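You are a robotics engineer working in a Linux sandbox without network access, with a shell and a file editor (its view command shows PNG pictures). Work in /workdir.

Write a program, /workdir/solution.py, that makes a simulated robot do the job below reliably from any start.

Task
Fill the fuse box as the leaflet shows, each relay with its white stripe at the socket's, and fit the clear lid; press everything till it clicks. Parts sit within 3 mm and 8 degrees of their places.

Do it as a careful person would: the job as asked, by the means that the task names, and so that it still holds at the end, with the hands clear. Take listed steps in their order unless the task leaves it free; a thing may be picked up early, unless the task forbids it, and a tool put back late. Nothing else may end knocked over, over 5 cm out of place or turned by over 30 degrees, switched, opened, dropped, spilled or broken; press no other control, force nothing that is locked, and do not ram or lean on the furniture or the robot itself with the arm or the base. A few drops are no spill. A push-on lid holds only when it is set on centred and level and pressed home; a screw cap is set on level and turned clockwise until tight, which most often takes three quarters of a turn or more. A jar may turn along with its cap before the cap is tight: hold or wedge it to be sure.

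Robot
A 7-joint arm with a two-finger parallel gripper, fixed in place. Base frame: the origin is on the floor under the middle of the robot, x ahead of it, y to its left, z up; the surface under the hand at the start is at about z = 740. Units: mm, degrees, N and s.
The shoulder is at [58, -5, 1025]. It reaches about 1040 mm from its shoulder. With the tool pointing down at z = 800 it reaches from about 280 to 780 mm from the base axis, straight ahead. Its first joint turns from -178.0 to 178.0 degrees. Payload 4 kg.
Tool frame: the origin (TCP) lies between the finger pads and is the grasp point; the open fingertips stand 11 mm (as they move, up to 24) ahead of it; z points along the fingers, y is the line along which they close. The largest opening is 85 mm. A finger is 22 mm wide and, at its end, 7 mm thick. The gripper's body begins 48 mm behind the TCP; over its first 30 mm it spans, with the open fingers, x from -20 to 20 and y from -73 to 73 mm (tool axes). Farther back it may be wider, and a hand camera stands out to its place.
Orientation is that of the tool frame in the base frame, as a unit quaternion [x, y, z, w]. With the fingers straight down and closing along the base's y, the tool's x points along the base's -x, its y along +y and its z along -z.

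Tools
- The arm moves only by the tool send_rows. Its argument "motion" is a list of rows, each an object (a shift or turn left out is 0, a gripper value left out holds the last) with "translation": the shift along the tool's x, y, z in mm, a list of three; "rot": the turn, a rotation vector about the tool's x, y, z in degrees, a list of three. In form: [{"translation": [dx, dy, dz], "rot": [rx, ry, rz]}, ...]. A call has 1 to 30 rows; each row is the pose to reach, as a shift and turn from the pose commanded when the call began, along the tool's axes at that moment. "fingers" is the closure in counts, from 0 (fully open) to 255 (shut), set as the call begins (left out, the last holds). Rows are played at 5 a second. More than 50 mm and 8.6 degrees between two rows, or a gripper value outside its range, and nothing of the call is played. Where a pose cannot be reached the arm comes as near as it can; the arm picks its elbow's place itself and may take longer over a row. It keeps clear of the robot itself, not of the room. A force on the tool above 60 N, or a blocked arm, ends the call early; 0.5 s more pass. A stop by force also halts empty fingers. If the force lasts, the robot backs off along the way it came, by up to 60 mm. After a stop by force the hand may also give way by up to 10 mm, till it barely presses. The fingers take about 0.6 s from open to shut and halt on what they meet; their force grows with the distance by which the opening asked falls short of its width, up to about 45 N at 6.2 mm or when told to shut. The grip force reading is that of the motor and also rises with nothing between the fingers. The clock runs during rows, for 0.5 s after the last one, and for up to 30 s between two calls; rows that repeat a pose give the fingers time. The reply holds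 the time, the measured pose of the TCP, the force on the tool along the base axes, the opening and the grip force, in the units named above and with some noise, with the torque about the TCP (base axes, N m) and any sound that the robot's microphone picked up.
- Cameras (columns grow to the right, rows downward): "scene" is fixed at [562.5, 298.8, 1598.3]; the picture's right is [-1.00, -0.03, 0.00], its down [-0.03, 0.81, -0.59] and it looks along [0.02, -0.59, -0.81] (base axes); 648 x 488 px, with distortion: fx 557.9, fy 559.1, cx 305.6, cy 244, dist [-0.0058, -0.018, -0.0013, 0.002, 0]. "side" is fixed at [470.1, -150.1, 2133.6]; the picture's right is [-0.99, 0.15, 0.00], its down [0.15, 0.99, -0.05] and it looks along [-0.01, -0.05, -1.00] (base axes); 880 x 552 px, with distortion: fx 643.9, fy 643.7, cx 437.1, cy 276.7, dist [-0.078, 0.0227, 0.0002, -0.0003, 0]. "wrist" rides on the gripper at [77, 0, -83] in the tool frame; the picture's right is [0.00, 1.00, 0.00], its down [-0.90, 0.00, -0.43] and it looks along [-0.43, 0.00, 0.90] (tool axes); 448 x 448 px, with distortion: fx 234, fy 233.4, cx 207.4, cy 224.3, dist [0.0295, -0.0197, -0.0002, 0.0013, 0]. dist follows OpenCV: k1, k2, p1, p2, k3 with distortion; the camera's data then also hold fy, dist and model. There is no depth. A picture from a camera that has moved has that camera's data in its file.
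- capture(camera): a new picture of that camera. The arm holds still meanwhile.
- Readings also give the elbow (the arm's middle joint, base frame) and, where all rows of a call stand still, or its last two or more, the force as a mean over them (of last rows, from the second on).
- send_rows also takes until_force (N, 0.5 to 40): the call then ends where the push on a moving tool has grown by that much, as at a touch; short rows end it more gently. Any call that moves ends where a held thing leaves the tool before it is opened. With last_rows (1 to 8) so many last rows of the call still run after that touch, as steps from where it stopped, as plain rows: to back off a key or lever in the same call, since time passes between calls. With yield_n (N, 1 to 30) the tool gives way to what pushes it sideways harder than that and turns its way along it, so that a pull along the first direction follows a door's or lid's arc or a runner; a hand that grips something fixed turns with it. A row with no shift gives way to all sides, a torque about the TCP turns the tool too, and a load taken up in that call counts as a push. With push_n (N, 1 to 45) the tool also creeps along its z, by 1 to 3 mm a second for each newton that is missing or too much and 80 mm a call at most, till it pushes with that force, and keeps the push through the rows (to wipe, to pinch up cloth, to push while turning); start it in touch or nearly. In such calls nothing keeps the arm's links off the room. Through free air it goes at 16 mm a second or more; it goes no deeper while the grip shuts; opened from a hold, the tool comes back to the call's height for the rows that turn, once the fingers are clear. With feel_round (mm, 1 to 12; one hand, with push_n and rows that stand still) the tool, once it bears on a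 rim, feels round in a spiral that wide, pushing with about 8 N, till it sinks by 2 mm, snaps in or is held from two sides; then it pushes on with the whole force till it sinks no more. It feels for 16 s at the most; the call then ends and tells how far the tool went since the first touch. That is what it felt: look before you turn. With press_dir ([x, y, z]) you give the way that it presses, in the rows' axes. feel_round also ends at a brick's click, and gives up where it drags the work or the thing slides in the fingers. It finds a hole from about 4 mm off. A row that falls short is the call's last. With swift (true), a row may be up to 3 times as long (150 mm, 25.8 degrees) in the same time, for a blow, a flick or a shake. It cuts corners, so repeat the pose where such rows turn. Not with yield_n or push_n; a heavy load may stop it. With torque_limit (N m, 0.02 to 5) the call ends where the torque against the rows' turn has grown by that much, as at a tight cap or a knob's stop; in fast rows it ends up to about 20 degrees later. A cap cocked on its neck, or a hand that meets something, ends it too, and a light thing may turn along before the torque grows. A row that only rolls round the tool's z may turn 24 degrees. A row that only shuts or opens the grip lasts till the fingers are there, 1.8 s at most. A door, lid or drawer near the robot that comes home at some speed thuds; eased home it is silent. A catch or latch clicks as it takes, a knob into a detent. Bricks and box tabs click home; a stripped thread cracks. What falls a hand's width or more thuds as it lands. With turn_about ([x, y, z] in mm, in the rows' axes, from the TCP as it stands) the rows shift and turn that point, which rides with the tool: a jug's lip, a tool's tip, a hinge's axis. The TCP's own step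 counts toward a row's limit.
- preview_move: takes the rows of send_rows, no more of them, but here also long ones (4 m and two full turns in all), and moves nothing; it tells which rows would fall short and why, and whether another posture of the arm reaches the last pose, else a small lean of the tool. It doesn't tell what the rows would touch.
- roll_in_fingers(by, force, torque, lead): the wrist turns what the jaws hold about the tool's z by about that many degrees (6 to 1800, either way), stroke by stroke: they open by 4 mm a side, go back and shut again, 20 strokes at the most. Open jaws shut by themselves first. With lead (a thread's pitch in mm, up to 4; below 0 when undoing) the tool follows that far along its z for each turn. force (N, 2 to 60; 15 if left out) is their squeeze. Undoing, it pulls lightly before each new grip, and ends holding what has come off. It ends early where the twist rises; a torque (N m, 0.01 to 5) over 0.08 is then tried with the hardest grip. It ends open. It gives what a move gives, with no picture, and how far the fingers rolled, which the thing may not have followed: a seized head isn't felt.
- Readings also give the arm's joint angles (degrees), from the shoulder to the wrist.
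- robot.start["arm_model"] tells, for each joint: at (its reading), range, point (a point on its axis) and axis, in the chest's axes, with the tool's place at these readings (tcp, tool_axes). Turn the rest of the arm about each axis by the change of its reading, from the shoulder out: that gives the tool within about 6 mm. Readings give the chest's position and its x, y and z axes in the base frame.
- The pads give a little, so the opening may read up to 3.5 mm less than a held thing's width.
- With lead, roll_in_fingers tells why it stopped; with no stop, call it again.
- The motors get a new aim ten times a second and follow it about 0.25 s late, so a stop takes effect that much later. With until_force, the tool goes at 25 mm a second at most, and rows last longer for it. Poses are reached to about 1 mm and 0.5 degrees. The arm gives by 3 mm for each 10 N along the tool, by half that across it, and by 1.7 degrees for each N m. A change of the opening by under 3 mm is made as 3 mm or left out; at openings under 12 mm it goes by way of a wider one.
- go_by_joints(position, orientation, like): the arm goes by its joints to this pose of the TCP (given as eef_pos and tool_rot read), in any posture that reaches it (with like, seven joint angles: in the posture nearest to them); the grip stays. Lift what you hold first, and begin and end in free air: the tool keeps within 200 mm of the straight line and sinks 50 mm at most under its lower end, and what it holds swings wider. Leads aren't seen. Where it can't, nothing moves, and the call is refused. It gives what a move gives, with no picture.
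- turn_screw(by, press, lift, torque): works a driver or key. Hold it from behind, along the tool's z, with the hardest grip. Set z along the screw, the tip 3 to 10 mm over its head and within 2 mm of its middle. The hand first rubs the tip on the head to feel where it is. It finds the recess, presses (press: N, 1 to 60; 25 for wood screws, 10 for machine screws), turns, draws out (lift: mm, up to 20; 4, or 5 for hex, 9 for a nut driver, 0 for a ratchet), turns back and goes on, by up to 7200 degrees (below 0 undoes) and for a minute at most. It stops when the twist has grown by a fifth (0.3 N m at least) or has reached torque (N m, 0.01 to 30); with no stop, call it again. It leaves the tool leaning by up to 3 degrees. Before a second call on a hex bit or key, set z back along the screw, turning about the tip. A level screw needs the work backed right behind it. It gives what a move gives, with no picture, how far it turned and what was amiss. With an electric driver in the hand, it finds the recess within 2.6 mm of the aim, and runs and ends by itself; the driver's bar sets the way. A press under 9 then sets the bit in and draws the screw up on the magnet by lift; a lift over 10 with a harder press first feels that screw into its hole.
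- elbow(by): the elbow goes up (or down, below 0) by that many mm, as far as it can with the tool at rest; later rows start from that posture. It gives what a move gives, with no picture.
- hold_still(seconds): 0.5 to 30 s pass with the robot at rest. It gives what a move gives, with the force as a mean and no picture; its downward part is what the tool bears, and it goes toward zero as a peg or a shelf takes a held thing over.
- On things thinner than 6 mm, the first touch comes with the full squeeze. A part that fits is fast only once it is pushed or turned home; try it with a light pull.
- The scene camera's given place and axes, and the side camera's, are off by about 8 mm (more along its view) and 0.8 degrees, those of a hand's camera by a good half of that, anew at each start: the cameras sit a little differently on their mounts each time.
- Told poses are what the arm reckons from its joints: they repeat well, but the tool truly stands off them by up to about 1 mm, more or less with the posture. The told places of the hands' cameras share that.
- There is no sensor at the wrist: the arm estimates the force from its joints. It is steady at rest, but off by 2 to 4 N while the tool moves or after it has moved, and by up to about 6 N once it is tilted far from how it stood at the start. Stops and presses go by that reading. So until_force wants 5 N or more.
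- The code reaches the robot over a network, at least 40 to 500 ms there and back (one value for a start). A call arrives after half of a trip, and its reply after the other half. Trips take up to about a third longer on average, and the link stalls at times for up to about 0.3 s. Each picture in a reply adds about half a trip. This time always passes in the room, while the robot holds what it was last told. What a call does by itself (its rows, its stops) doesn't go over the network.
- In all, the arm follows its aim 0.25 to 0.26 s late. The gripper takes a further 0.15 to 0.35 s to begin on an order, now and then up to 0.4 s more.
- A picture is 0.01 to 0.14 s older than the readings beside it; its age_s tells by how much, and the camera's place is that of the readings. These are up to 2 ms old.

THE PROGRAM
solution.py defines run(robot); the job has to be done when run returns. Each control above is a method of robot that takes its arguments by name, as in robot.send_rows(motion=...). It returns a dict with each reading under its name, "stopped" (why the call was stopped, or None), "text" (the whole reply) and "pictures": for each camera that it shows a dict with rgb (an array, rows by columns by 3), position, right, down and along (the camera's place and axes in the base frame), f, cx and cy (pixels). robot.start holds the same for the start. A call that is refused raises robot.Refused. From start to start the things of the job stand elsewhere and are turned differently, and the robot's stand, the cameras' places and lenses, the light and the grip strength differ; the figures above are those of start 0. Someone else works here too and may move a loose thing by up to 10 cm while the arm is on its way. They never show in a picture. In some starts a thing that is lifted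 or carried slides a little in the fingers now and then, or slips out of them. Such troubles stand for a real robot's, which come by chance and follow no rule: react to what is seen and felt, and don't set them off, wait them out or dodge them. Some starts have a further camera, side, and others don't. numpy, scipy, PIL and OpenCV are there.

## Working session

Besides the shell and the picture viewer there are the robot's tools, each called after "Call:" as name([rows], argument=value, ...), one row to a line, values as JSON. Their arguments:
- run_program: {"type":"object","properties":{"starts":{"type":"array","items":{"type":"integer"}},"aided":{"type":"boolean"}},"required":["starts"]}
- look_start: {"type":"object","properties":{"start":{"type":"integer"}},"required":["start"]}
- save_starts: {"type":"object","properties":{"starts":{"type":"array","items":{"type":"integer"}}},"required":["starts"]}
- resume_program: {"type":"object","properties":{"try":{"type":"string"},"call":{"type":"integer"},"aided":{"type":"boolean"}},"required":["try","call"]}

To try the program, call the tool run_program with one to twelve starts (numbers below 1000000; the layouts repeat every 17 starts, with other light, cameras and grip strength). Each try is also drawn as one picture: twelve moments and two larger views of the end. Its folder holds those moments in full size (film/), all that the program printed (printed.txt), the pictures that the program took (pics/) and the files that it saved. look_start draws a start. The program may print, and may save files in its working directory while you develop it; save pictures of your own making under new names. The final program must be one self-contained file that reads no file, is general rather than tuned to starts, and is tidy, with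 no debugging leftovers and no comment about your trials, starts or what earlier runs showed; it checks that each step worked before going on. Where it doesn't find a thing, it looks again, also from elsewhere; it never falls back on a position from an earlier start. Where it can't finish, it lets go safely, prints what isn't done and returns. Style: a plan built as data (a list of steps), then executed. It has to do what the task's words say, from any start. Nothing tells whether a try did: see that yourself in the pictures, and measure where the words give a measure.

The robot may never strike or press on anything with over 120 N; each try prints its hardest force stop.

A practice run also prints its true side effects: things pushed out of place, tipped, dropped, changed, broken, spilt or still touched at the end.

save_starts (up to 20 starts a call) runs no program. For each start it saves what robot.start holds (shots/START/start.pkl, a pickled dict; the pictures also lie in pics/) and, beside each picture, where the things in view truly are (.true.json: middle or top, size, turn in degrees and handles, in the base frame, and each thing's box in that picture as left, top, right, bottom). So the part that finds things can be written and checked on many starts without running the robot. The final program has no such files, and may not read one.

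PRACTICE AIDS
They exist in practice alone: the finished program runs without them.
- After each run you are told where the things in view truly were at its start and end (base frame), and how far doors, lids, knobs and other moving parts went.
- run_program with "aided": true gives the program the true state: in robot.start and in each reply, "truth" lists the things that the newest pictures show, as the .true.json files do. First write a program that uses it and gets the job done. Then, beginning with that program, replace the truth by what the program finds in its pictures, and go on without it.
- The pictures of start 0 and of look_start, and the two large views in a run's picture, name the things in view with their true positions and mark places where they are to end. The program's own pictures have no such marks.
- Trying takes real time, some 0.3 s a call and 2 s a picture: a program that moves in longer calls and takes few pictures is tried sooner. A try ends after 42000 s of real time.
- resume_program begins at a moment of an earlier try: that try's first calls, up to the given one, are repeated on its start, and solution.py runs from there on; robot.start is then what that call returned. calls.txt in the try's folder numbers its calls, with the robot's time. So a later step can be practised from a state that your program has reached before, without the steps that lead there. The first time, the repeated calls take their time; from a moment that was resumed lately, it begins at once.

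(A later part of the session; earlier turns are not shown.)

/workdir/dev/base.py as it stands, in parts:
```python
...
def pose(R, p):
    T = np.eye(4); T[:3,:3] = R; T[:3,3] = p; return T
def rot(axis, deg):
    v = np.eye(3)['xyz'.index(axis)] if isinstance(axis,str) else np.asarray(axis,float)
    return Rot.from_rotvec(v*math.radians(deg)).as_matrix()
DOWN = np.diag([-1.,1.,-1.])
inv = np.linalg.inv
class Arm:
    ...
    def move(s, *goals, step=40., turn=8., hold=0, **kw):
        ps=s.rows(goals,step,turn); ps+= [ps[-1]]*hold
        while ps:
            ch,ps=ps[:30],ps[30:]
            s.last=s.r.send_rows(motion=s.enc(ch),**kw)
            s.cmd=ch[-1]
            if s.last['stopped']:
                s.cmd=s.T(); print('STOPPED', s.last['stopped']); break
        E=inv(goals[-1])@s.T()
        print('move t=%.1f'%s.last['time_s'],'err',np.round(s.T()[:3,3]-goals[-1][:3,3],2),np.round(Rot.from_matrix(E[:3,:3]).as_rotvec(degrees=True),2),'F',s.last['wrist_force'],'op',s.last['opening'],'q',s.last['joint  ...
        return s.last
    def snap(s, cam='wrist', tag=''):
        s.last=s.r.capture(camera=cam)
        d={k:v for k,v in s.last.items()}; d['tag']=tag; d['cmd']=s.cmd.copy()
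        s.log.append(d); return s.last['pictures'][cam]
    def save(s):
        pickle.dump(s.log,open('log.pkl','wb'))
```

View /workdir/v/a.png

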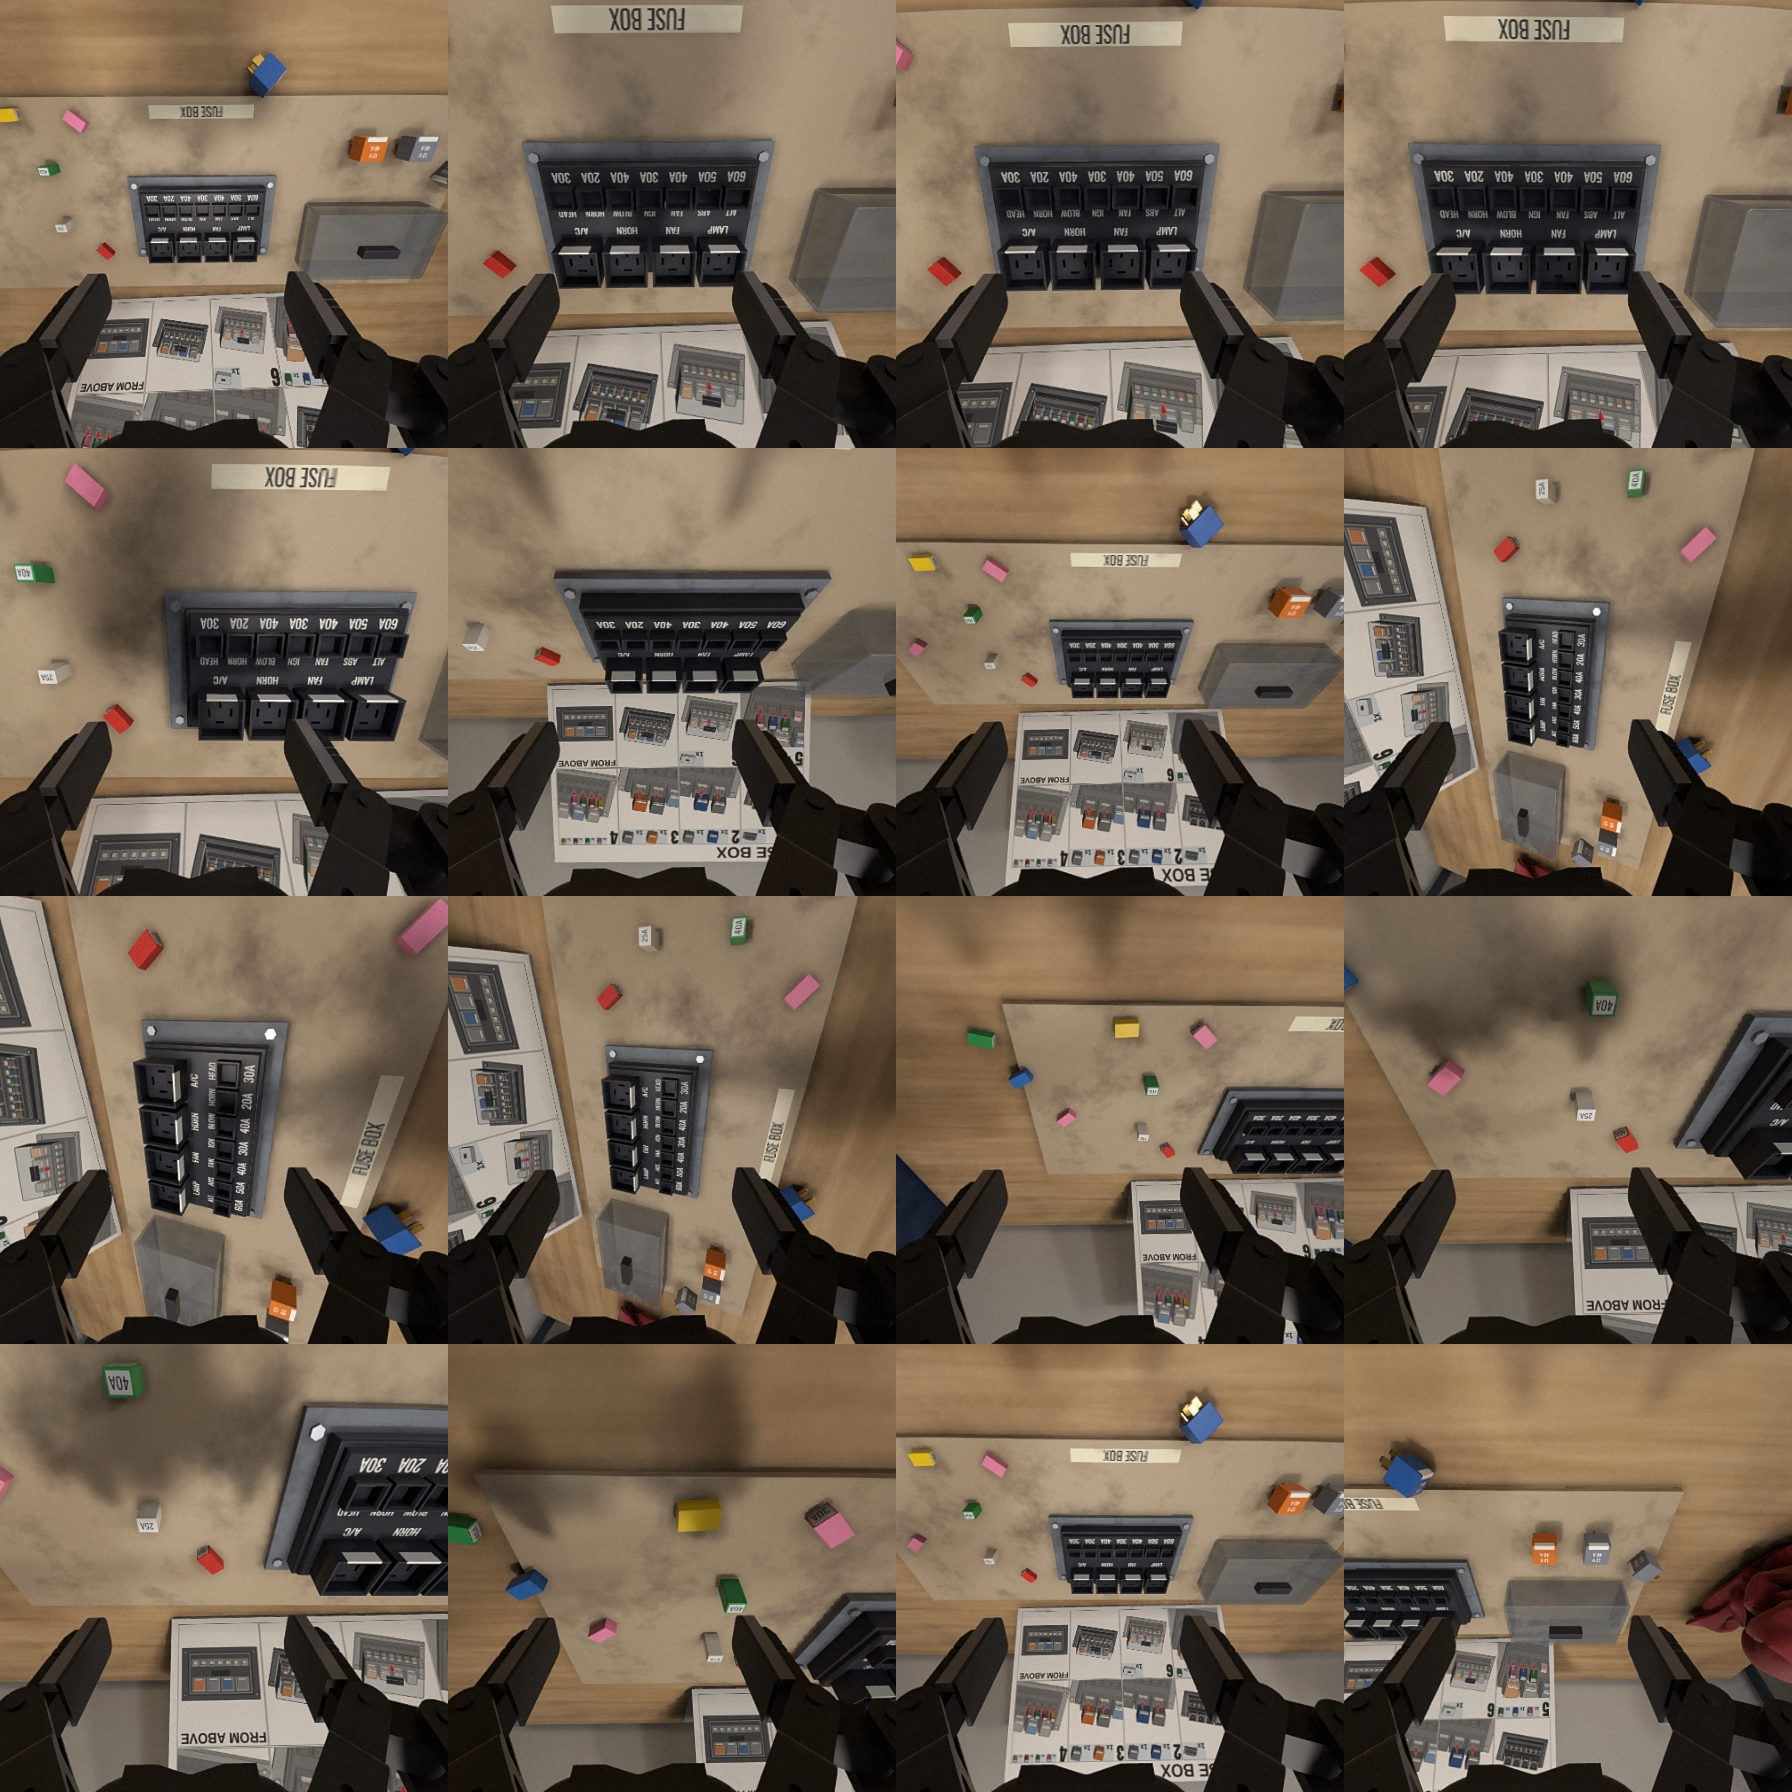

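View /workdir/v/b.png

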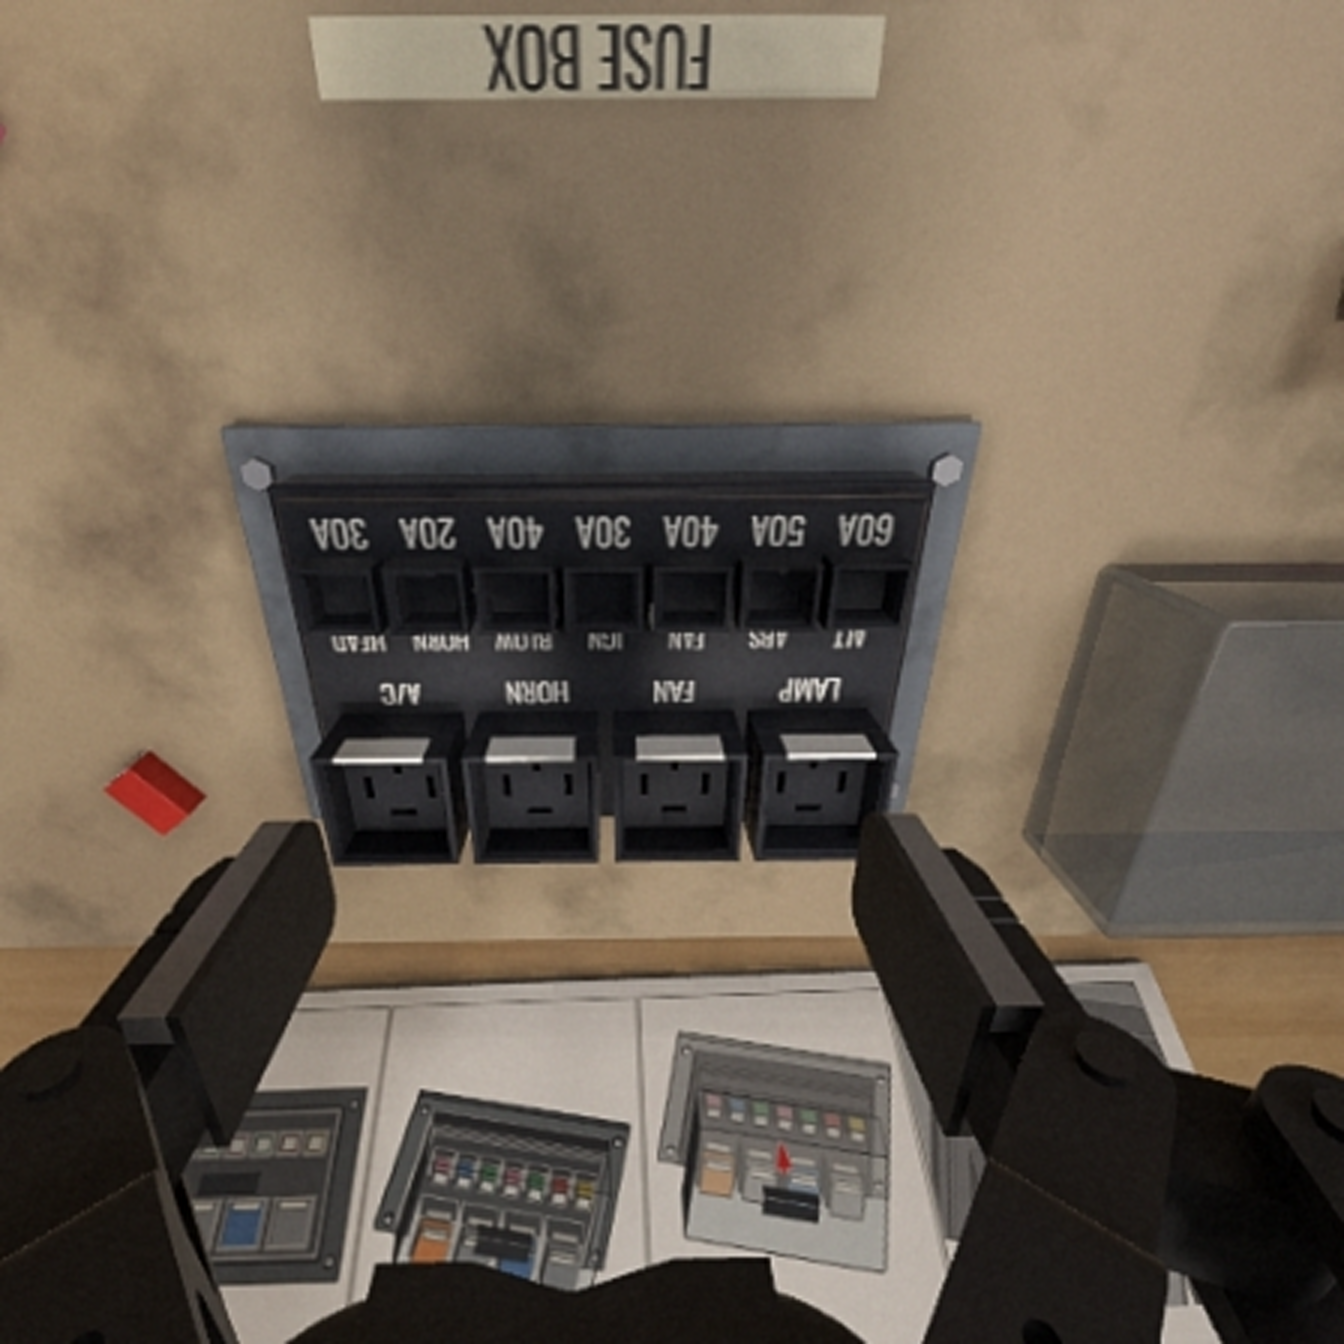

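```bash
cd /workdir; python3 -c "
import pickle,numpy as np
exec(open('dev/base.py').read())
np.set_printoptions(precision=2,suppress=True,linewidth=200)
def fk(m,q):
    T=np.eye(4)
    for a,p,d in zip(m['axis'],m['point'],np.array(q)-m['at']):
        R=rot(np.array(a)/np.linalg.norm(a),d); T=T@pose(R,np.array(p)-R@p)
    return T@pose(np.array(m['tool_axes']).T,m['tcp'])
for s in [0,1,9]:
    d=pickle.load(open(f'shots/{s}/start.pkl','rb')); m=d['arm_model']
    print(fk(m,[0]*7)); print(m['range'])
    T=np.eye(4)
    for a,p,dd in zip(m['axis'],m['point'],-np.array(m['at'])):
        print(T[:3,:3]@a, T[:3,:3]@p+T[:3,3])
        R=rot(np.array(a)/np.linalg.norm(a),dd); T=T@pose(R,np.array(p)-R@p)
d=pickle.load(open(f'shots/1/start.pkl','rb')); m=d['arm_model']
for l in pickle.load(open('runs/003_start1/log.pkl','rb')):
    T=fk(m,l['joint angles']); Tm=pose(Rot.from_quat(l['tool_rot']).as_matrix(), l['eef_pos'])
    p=l['pictures']['wrist']; C=pose(np.c_[p['right'],p['down'],p['along']],p['position'])
    X=inv(Tm)@C
    print(T[:3,3]+l['chest position']-l['eef_pos'], Rot.from_matrix(T[:3,:3].T@Tm[:3,:3]).as_rotvec(degrees=True), X[:3,3], Rot.from_matrix(X[:3,:3]).as_rotvec(degrees=True))
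for s in range(17):
    l=pickle.load(open(f'shots/{s}/start.pkl','rb'));Tm=pose(Rot.from_quat(l['tool_rot']).as_matrix(), l['eef_pos'])
    p=l['pictures']['wrist']; C=pose(np.c_[p['right'],p['down'],p['along']],p['position'])
    X=inv(Tm)@C; print(s,X[:3,3], Rot.from_matrix(X[:3,:3]).as_rotvec(degrees=True),p['f'],p['fy'],p['cx'],p['cy'],p['dist'].tolist(),l['chest position'],l['joint angles'])
"
```

```text
[[  -1.      0.      0.     59.9 ]
 [  -0.     -1.      0.      1.38]
 [   0.      0.      1.   1044.56]
 [   0.      0.      0.      1.  ]]
[[-175.0, 175.0], [-126.0, 126.0], [-175.0, 175.0], [2.0, 145.0], [-175.0, 175.0], [-117.0, 117.0], [-175.0, 175.0]]
[0. 0. 1.] [  60.     0.  -128.4]
[0. 1. 0.] [59.94 -5.37  0.  ]
[ 0.  0. -1.] [ 59.99 -11.73 210.41]
[-0.  1.  0.] [ 59.97  -5.38 420.74]
[-0.  0. -1.] [ 59.93   0.96 629.16]
[-0.  1.  0.] [ 59.91   1.17 735.06]
[-0. -0. -1.] [ 59.86   1.34 902.56]
[[  -1.     -0.      0.     60.01]
 [   0.     -1.      0.      1.24]
 [   0.      0.      1.   1044.66]
 [   0.      0.      0.      1.  ]]
[[-175.0, 175.0], [-126.0, 126.0], [-175.0, 175.0], [2.0, 145.0], [-175.0, 175.0], [-117.0, 117.0], [-175.0, 175.0]]
[0. 0. 1.] [  60.     0.  -128.4]
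[0. 1. 0.] [59.97 -5.39 -0.  ]
[-0.  0. -1.] [ 59.98 -11.74 210.38]
[0. 1. 0.] [ 59.96  -5.33 420.73]
[-0. -0. -1.] [ 59.88   1.06 629.18]
[0. 1. 0.] [ 59.97   1.16 735.16]
[-0. -0. -1.] [ 60.     1.28 902.56]
[[  -1.     -0.     -0.     59.93]
 [   0.     -1.      0.      1.39]
 [  -0.      0.      1.   1044.62]
 [   0.      0.      0.      1.  ]]
[[-175.0, 175.0], [-126.0, 126.0], [-175.0, 175.0], [2.0, 145.0], [-175.0, 175.0], [-117.0, 117.0], [-175.0, 175.0]]
[0. 0. 1.] [  60.     0.  -128.4]
[-0.  1.  0.] [60.   -5.39 -0.  ]
[ 0.  0. -1.] [ 60.04 -11.76 210.35]
[0. 1. 0.] [ 59.98  -5.42 420.78]
[ 0.  0. -1.] [ 60.04   1.   629.27]
[0. 1. 0.] [ 60.03   1.19 735.12]
[ 0. -0. -1.] [ 59.97   1.37 902.52]Traceback (most recent call last):
  File "<string>", line 19, in <module>
    T=fk(m,l['joint angles']); Tm=pose(Rot.from_quat(l['tool_rot']).as_matrix(), l['eef_pos'])
           ~^^^^^^^^^^^^^^^^
KeyError: 'joint angles'
```

```bash
cd /workdir; python3 -c "
import pickle,numpy as np
exec(open('dev/base.py').read())
np.set_printoptions(precision=2,suppress=True,linewidth=200)
L=pickle.load(open('runs/003_start1/log.pkl','rb'))
print(L[0].keys())
for l in L[:6]:
    p=l['pictures']['wrist']; C=pose(np.c_[p['right'],p['down'],p['along']],p['position'])
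    print({k:v for k,v in p.items() if k!='rgb'})
for s in range(17):
    l=pickle.load(open(f'shots/{s}/start.pkl','rb'));Tm=pose(Rot.from_quat(l['tool_rot']).as_matrix(), l['eef_pos'])
    p=l['pictures']['wrist']; C=pose(np.c_[p['right'],p['down'],p['along']],p['position'])
    X=inv(Tm)@C; print(s,X[:3,3], Rot.from_matrix(X[:3,:3]).as_rotvec(degrees=True),p['f'],p['fy'],p['cx'],p['cy'],p['dist'].tolist(),l['chest position'],l['joint angles'])
"
```

```text
dict_keys(['stopped', 'text', 'taken', 'truth', 'pictures', 'tag', 'cmd'])
{'position': array([ 528.1, -205.5, 1076.6]), 'right': array([0.71, 0.71, 0.  ]), 'down': array([ 0.64, -0.64,  0.43]), 'along': array([ 0.31, -0.3 , -0.9 ]), 'f': 234.0, 'cx': 207.4, 'cy': 224.3, 'fy': 233.4, 'dist': array([ 0.03, -0.02, -0.  ,  0.  ,  0.  ]), 'model': 'radial', 'age_s': 0.098}
{'position': array([ 567.9, -245.5,  959.4]), 'right': array([0.71, 0.71, 0.  ]), 'down': array([ 0.64, -0.64,  0.43]), 'along': array([ 0.31, -0.3 , -0.9 ]), 'f': 234.0, 'cx': 207.4, 'cy': 224.3, 'fy': 233.4, 'dist': array([ 0.03, -0.02, -0.  ,  0.  ,  0.  ]), 'model': 'radial', 'age_s': 0.098}
{'position': array([ 584.1, -259.9,  966.6]), 'right': array([ 0.71,  0.71, -0.01]), 'down': array([ 0.67, -0.67,  0.32]), 'along': array([ 0.22, -0.23, -0.95]), 'f': 234.0, 'cx': 207.4, 'cy': 224.3, 'fy': 233.4, 'dist': array([ 0.03, -0.02, -0.  ,  0.  ,  0.  ]), 'model': 'radial', 'age_s': 0.092}
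{'position': array([ 589.8, -254.7,  960.2]), 'right': array([ 0.7 ,  0.72, -0.01]), 'down': array([ 0.68, -0.66,  0.32]), 'along': array([ 0.23, -0.23, -0.95]), 'f': 234.0, 'cx': 207.4, 'cy': 224.3, 'fy': 233.4, 'dist': array([ 0.03, -0.02, -0.  ,  0.  ,  0.  ]), 'model': 'radial', 'age_s': 0.089}
{'position': array([ 533.8, -312.3,  960.9]), 'right': array([ 0.7 ,  0.72, -0.01]), 'down': array([ 0.68, -0.66,  0.32]), 'along': array([ 0.23, -0.23, -0.95]), 'f': 234.0, 'cx': 207.4, 'cy': 224.3, 'fy': 233.4, 'dist': array([ 0.03, -0.02, -0.  ,  0.  ,  0.  ]), 'model': 'radial', 'age_s': 0.095}
{'position': array([ 469.3, -194.4,  895.7]), 'right': array([ 0.7 ,  0.71, -0.  ]), 'down': array([ 0.31, -0.3 ,  0.9 ]), 'along': array([ 0.64, -0.63, -0.43]), 'f': 234.0, 'cx': 207.4, 'cy': 224.3, 'fy': 233.4, 'dist': array([ 0.03, -0.02, -0.  ,  0.  ,  0.  ]), 'model': 'radial', 'age_s': 0.081}
0 [ 75.4   0.7 -82.8] [-19.97 -19.98  88.42] 234.0 233.4 207.4 224.3 [0.0295, -0.0197, -0.0002, 0.0013, 0.0] [0.0, 0.1, 1024.9] [-26.0, 24.2, -64.3, 87.4, 21.9, 82.2, 140.6]
1 [ 77.87  -1.03 -82.95] [-19.97 -20.02  88.32] 234.0 233.4 207.4 224.3 [0.0295, -0.0197, -0.0002, 0.0013, 0.0] [0.1, 0.0, 1024.7] [15.4, 22.4, 50.3, 87.9, -17.4, 78.0, -143.5]
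2 [ 76.1   1.5 -82.9] [-20.04 -20.01  88.43] 234.0 233.4 207.4 224.3 [0.0295, -0.0197, -0.0002, 0.0013, 0.0] [0.0, -0.1, 1024.7] [-46.9, 16.0, 1.7, 96.6, -0.5, 67.4, -131.3]
3 [ 75.8   0.7 -82.9] [-20.   -20.    88.42] 234.0 233.4 207.4 224.3 [0.0295, -0.0197, -0.0002, 0.0013, 0.0] [-0.1, -0.1, 1024.8] [14.1, 22.2, 48.4, 88.6, -16.9, 76.8, -143.9]
4 [ 77.    1.1 -82.9] [-20.15 -19.99  88.42] 234.0 233.4 207.4 224.3 [0.0295, -0.0197, -0.0002, 0.0013, 0.0] [-0.1, -0.1, 1024.9] [-88.5, 19.7, 0.8, 84.5, -0.3, 75.8, -90.6]
5 [ 76.14   0.95 -83.05] [-19.97 -20.    88.44] 234.0 233.4 207.4 224.3 [0.0295, -0.0197, -0.0002, 0.0013, 0.0] [-0.1, 0.2, 1024.8] [-32.6, 13.5, 11.4, 81.2, -2.7, 85.6, -136.2]
6 [ 78.1    0.84 -83.  ] [-19.95 -20.    88.36] 234.0 233.4 207.4 224.3 [0.0295, -0.0197, -0.0002, 0.0013, 0.0] [-0.1, 0.1, 1024.6] [-41.8, 24.8, -77.2, 89.5, 24.3, 85.1, 143.7]
7 [ 75.3  -0.5 -83.2] [-19.92 -19.89  88.39] 234.0 233.4 207.4 224.3 [0.0295, -0.0197, -0.0002, 0.0013, 0.0] [-0.0, -0.1, 1024.7] [-38.6, 23.8, -62.9, 89.3, 21.3, 80.1, 154.0]
8 [ 75.73  -0.07 -82.65] [-20.08 -19.88  88.43] 234.0 233.4 207.4 224.3 [0.0295, -0.0197, -0.0002, 0.0013, 0.0] [-0.1, -0.2, 1024.8] [-1.2, 24.9, 41.2, 78.4, -16.3, 82.5, -138.2]
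9 [ 77.47  -0.85 -82.65] [-19.92 -19.97  88.35] 234.0 233.4 207.4 224.3 [0.0295, -0.0197, -0.0002, 0.0013, 0.0] [0.1, -0.1, 1024.7] [21.8, 26.5, -18.3, 69.4, 8.0, 85.4, 141.1]
10 [ 76.3  -1.4 -83.1] [-19.94 -19.98  88.42] 234.0 233.4 207.4 224.3 [0.0295, -0.0197, -0.0002, 0.0013, 0.0] [-0.1, 0.1, 1024.8] [-71.1, 18.9, 1.0, 87.9, -0.3, 73.3, -107.9]
11 [ 76.2   0.2 -83.1] [-19.98 -20.05  88.39] 234.0 233.4 207.4 224.3 [0.0295, -0.0197, -0.0002, 0.0013, 0.0] [0.1, 0.1, 1024.8] [-36.4, 14.9, 7.9, 89.7, -2.1, 75.5, -135.4]
12 [ 77.2   1.3 -82.8] [-20.   -19.91  88.41] 234.0 233.4 207.4 224.3 [0.0295, -0.0197, -0.0002, 0.0013, 0.0] [0.0, -0.1, 1025.0] [-37.8, 24.0, -63.3, 89.5, 21.7, 79.9, 152.6]
13 [ 75.8  -1.  -82.9] [-20.07 -19.97  88.42] 234.0 233.4 207.4 224.3 [0.0295, -0.0197, -0.0002, 0.0013, 0.0] [-0.0, -0.0, 1024.6] [9.2, 22.1, 42.2, 90.6, -15.3, 73.3, -144.7]
14 [ 76.04   0.98 -82.85] [-20.   -19.97  88.29] 234.0 233.4 207.4 224.3 [0.0295, -0.0197, -0.0002, 0.0013, 0.0] [-0.1, 0.0, 1024.8] [-10.4, 13.6, 30.4, 80.9, -6.8, 87.2, -139.6]
15 [ 77.2   -0.63 -82.7 ] [-19.98 -20.12  88.35] 234.0 233.4 207.4 224.3 [0.0295, -0.0197, -0.0002, 0.0013, 0.0] [-0.1, 0.0, 1024.7] [-66.0, 12.1, 0.6, 92.0, -0.2, 75.9, -113.3]
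16 [ 75.7    1.12 -83.  ] [-20.03 -19.88  88.42] 234.0 233.4 207.4 224.3 [0.0295, -0.0197, -0.0002, 0.0013, 0.0] [-0.0, 0.1, 1025.0] [-56.4, 20.4, 19.1, 80.2, -6.6, 80.4, -104.4]
```

```bash
cd /workdir; cat >> dev/base.py <<'EOF'

SH=np.array([60.,0,1025.]); L1,L2,LH=420.8,314.4,309.5
LIM=np.array([175,126,175,145,175,117,175.])
def unit(v): return v/np.linalg.norm(v,axis=-1,keepdims=True)
def wrap(a): return (a+180)%360-180
def ik(T, sw):
    """joint angles for swivel angles sw (deg); None if out of reach"""
    W=T[:3,3]-LH*T[:3,2]-SH; d=np.linalg.norm(W)
    if d>L1+L2-1 or d<250: return None,None
    n=W/d; a=(L1*L1-L2*L2+d*d)/(2*d); h=math.sqrt(L1*L1-a*a)
    u=unit(np.array([0,0,1.])-n[2]*n); v=np.cross(n,u); s=np.radians(sw)[:,None]
    E=a*n+h*(np.cos(s)*u+np.sin(s)*v)
    z3=E/L1; z4=(W-E)/L2; y=unit(np.cross(z3,z4)); x3=np.cross(y,z3); x4=np.cross(y,z4)
    q1=np.arctan2(z3[:,1],z3[:,0]); q2=np.arccos(z3[:,2]); q3=-np.arctan2(y[:,2],-x3[:,2])
    q4=np.arccos((z3*z4).sum(1))
    M=np.stack([x4,y,z4],1)@(T[:3,:3]@np.diag([-1.,-1,1]))
    q5=-np.arctan2(M[:,1,2],M[:,0,2]); q6=np.arccos(np.clip(M[:,2,2],-1,1)); q7=-np.arctan2(M[:,2,1],-M[:,2,0])
    return np.degrees(np.stack([q1,q2,q3,q4,q5,q6,q7],1)),E+SH
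def best(T):
    sw=np.arange(-60,61,5.); q,E=ik(T,sw)
    if q is None: return None
    m=(LIM-np.abs(q)).min(1)
    c=np.abs(sw)+5*np.maximum(0,20-m); c[m<2]=1e9
    i=c.argmin()
    return q[i] if c[i]<1e9 else None
def goto(a,T):
    q=best(T)
    if q is None: print('no ik'); return False
    try:
        a.last=a.r.go_by_joints(position=[float(x) for x in T[:3,3]],orientation=[float(x) for x in Rot.from_matrix(T[:3,:3]).as_quat()],like=[float(x) for x in q])
    except a.r.Refused as e:
        print('refused',e); return False
    a.cmd=T.copy(); E=inv(T)@a.T()
    print('goto t=%.1f'%a.last['time_s'],a.last['stopped'],'err',np.round(a.T()[:3,3]-T[:3,3],2),np.round(Rot.from_matrix(E[:3,:3]).as_rotvec(degrees=True),2),'q',a.last['joint angles'],'want',np.round(q))
    return True
EOF
python3 - <<'EOF'
import re
s=open('dev/base.py').read()
s=s.replace("""        s.last=s.r.capture(camera=cam)
        d={k:v for k,v in s.last.items()}; d['tag']=tag; d['cmd']=s.cmd.copy()
        s.log.append(d); return s.last['pictures'][cam]""","""        c=s.r.capture(camera=cam)
        d={**s.last,**c}; d['tag']=tag; d['cmd']=s.cmd.copy()
        s.log.append(d); return c['pictures'][cam]""")
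s=s.replace("""        E=inv(goals[-1])@s.T()
""","""        E=inv(goals[-1])@s.T()
        if np.linalg.norm(E[:3,3])>3: s.cmd=s.T()
""")
open('dev/base.py','w').write(s)
exec(s)
import pickle
for k in [0,1,4,9]:
    l=pickle.load(open(f'shots/{k}/start.pkl','rb'));Tm=pose(Rot.from_quat(l['tool_rot']).as_matrix(), l['eef_pos'])
    q,E=ik(Tm,np.arange(-60,61,1.)); i=np.linalg.norm(E-l['elbow'],axis=1).argmin(); print(np.round(q[i]),l['joint angles'],i-60)
EOF
cat > dev/e2.py <<'EOF'
def run(robot):
    a=Arm(robot)
    B=pose(rot('z',-135),[524,-411,749])   # start 5
    def view(p,yaw,dist,tilt):
        R=B[:3,:3]@rot('z',90+yaw)@DOWN@rot('y',tilt)
        al=np.array([-0.43,0,0.903]); c=np.array([77,0,-83.])
        return pose(R,(B@np.r_[p,1])[:3]-R@(c+al*dist))
    def up(T,z=930):
        U=T.copy(); U[2,3]=max(z,U[2,3]); return U
    def look(p,yaw,dist,tilt=0.,tag='',joint=False,others=False):
        T=view(p,yaw,dist,tilt)
        if joint:
            a.move(up(a.cmd))
            if not goto(a,up(T)): return
        a.move(T,hold=2); a.snap(tag=tag)
        if others: a.snap('scene'); a.snap('side')
    look([0,0,30],180,300,joint=True,others=True)
    print(a.last['text'])
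    for yaw in [180,90,-90,135,-135,20]:
        look([0,0,30],yaw,230,0,'box',joint=True,others=True)
        look([0,0,30],yaw,185,15 if abs(yaw)>80 else 0,'box')
        look([-45,0,30],yaw,175,0,'box')
        look([45,0,30],yaw,175,0,'box')
    look([0,-30,30],180,175,-20,'box',joint=True)
    look([0,-30,30],90,175,-20,'box',joint=True)
    look([0,-30,30],-90,175,-20,'box',joint=True)
    look([0,-30,30],20,175,-20,'box',joint=True)
    # hand geometry
    for yaw in [0,45,90,135,180,225,270,315]:
        T=B@pose(rot('z',90+yaw+10)@DOWN,[0,-200,220])
        a.move(up(a.cmd))
        if goto(a,T): a.snap('scene',tag='hand'); a.snap('side',tag='hand')
    T=B@pose(rot('z',90+180)@DOWN,[0,-110,180]); goto(a,T)
    for f in [0,60,100,130,160,190,210,230,255]:
        T[2,3]=790; a.move(T,hold=4,fingers=f); a.snap(tag='fingers%d'%f)
        U=T.copy(); U[2,3]=750
        r=a.move(U,until_force=6,step=5)
        print(f,r['opening'],r['eef_pos'],r['wrist_force'],r['stopped'],r['text'] if f==0 else '')
        a.cmd=a.T()
        r=robot.hold_still(seconds=0.5); print(r['eef_pos'],r['wrist_force'])
        T[2,3]=790; a.move(T)
    a.save()
EOF
cat dev/base.py dev/e2.py > solution.py
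```

```text
[-29.  23. -68.  89.  22.  83. 140.] [-26.0, 24.2, -64.3, 87.4, 21.9, 82.2, 140.6] 29
[  13.   23.   47.   87.  -17.   78. -144.] [15.4, 22.4, 50.3, 87.9, -17.4, 78.0, -143.5] -21
[-91.  20.  -2.  85.   1.  76. -92.] [-88.5, 19.7, 0.8, 84.5, -0.3, 75.8, -90.6] 1
[ 21.  26. -21.  70.   9.  86. 140.] [21.8, 26.5, -18.3, 69.4, 8.0, 85.4, 141.1] 11
```

Call:
run_program(starts=[5], aided=true)

```text
start 5: the program ran to its end; ended at 214 s after 169 calls; force stops 0; side effects: none; picture: runs/004_start5/film.png
truly, at the start (base frame, mm): grey relay middle [641.0, -153.0, 767.0], turned -135.0 degrees; blue relay middle [490.0, -194.0, 758.0], turned 150.0 degrees; grey relay middle [691.0, -92.0, 763.0], turned 18.0 degrees; orange relay middle [598.0, -195.0, 767.0], turned -135.0 degrees; yellow fuse middle [270.0, -492.0, 755.0], turned 96.0 degrees; red fuse middle [454.0, -528.0, 755.0], turned -115.0 degrees; green fuse middle [272.0, -572.0, 755.0], turned -129.0 degrees; pink fuse middle [288.0, -424.0, 755.0], turned -86.0 degrees; green fuse middle [304.0, -501.0, 755.0], turned 124.0 degrees; blue fuse middle [184.0, -497.0, 746.0], turned 124.0 degrees; pink fuse middle [318.0, -569.0, 755.0], turned -56.0 degrees; clear lid middle [737.0, -241.0, 781.0], turned -5.0 degrees; engine fuse box middle [524.0, -411.0, 777.0], turned -135.0 degrees; fuse box board middle [513.0, -400.0, 744.0], turned -135.0 degrees; white fuse middle [386.0, -556.0, 761.0], turned -135.0 degrees
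truly, at the end (base frame, mm): grey relay middle [641.0, -153.0, 767.0], turned -135.0 degrees; blue relay middle [490.0, -194.0, 758.0], turned 150.0 degrees; grey relay middle [691.0, -92.0, 763.0], turned 19.0 degrees; orange relay middle [598.0, -195.0, 767.0], turned -135.0 degrees; yellow fuse middle [270.0, -492.0, 755.0], turned 96.0 degrees; red fuse middle [454.0, -528.0, 755.0], turned -115.0 degrees; green fuse middle [272.0, -572.0, 755.0], turned -129.0 degrees; pink fuse middle [288.0, -424.0, 755.0], turned -86.0 degrees; green fuse middle [304.0, -501.0, 755.0], turned 124.0 degrees; blue fuse middle [184.0, -497.0, 746.0], turned 124.0 degrees; pink fuse middle [318.0, -569.0, 755.0], turned -56.0 degrees; clear lid middle [737.0, -241.0, 781.0], turned -5.0 degrees; fuse box board middle [513.0, -400.0, 744.0], turned -135.0 degrees; engine fuse box middle [524.0, -411.0, 777.0], turned -135.0 degrees; white fuse middle [386.0, -556.0, 761.0], turned -135.0 degrees; fuse box leaflet middle [686.0, -601.0, 873.0], turned -133.0 degrees
3.0, 773.8] [0.8, 1.6, 0.0]
move t=197.9 err [-0.02 -0.58  0.1 ] [ 0.21 -0.09 -0.08] F [0.5, 0.0, -0.7] op 22.0 q [-40.1, 44.2, 1.7, 92.1, -2.0, 43.9, -2.1]
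move t=199.9 err [-0.02 -0.28  0.  ] [ 0.21 -0.09 -0.08] F [0.2, 0.0, -0.5] op 15.2 q [-40.0, 44.1, 1.8, 92.1, -2.0, 43.9, -2.2]
STOPPED stopped in row 5: the force on the tool changed by as much as was asked; the commanded pose now lies on the row's line, as far along as the tool got
move t=201.5 err [-0.42  0.22 23.8 ] [ 0.06 -0.15 -0.08] F [-0.9, 0.5, 0.7] op 15.2 q [-39.9, 45.7, 1.8, 92.6, -2.1, 41.8, -2.1]
210 15.2 [445.8, -333.0, 773.8] [-0.9, 0.5, 0.7] stopped in row 5: the force on the tool changed by as much as was asked; the commanded pose now lies on the row's line, as far along as the tool got 
[446.0, -333.3, 773.8] [-0.6, 0.0, -0.1]
move t=203.3 err [ 0.28 -0.08  0.6 ] [ 0.21 -0.09 -0.08] F [-0.4, 1.5, 0.4] op 15.2 q [-39.9, 44.1, 1.9, 92.1, -2.1, 43.9, -2.1]
move t=205.3 err [ 0.38 -0.28  0.7 ] [ 0.15  0.06 -0.08] F [-0.4, 1.6, 0.7] op 8.4 q [-39.9, 44.1, 1.9, 92.1, -2.1, 43.9, -2.1]
STOPPED stopped in row 5: the force on the tool changed by as much as was asked; the commanded pose now lies on the row's line, as far along as the tool got
move t=207.0 err [ 0.08 -0.28 24.  ] [ 0.21 -0.09 -0.08] F [-0.6, -0.1, 1.2] op 8.4 q [-39.9, 45.8, 1.9, 92.5, -2.3, 41.8, -2.0]
230 8.4 [446.3, -333.5, 774.0] [-0.6, -0.1, 1.2] stopped in row 5: the force on the tool changed by as much as was asked; the commanded pose now lies on the row's line, as far along as the tool got 
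[446.5, -333.7, 774.0] [-0.1, -0.4, 0.5]
move t=208.8 err [ 0.48 -0.08  0.  ] [ 0.15  0.06 -0.08] F [0.0, 1.7, -0.4] op 8.4 q [-39.8, 44.1, 2.0, 92.2, -2.2, 43.8, -2.1]
move t=210.7 err [ 0.48  0.72 -0.5 ] [-0.11  0.04  0.03] F [1.1, 0.5, -0.2] op 0.0 q [-39.4, 44.1, 2.2, 92.4, -2.1, 43.5, -2.5]
STOPPED stopped in row 5: the force on the tool changed by as much as was asked; the commanded pose now lies on the row's line, as far along as the tool got
move t=212.5 err [ 0.38  0.62 23.6 ] [-0.11  0.04  0.03] F [1.4, 0.4, 0.8] op 0.0 q [-39.4, 45.7, 2.2, 92.8, -2.2, 41.5, -2.4]
255 0.0 [446.6, -332.6, 773.6] [1.4, 0.4, 0.8] stopped in row 5: the force on the tool changed by as much as was asked; the commanded pose now lies on the row's line, as far along as the tool got 
[446.8, -332.8, 773.6] [1.8, 0.2, -0.1]
move t=214.3 err [-0.32 -0.38  0.4 ] [-0.11  0.04  0.03] F [-0.1, 0.9, 1.1] op 0.0 q [-39.5, 44.0, 2.3, 92.4, -2.1, 43.5, -2.3]
```

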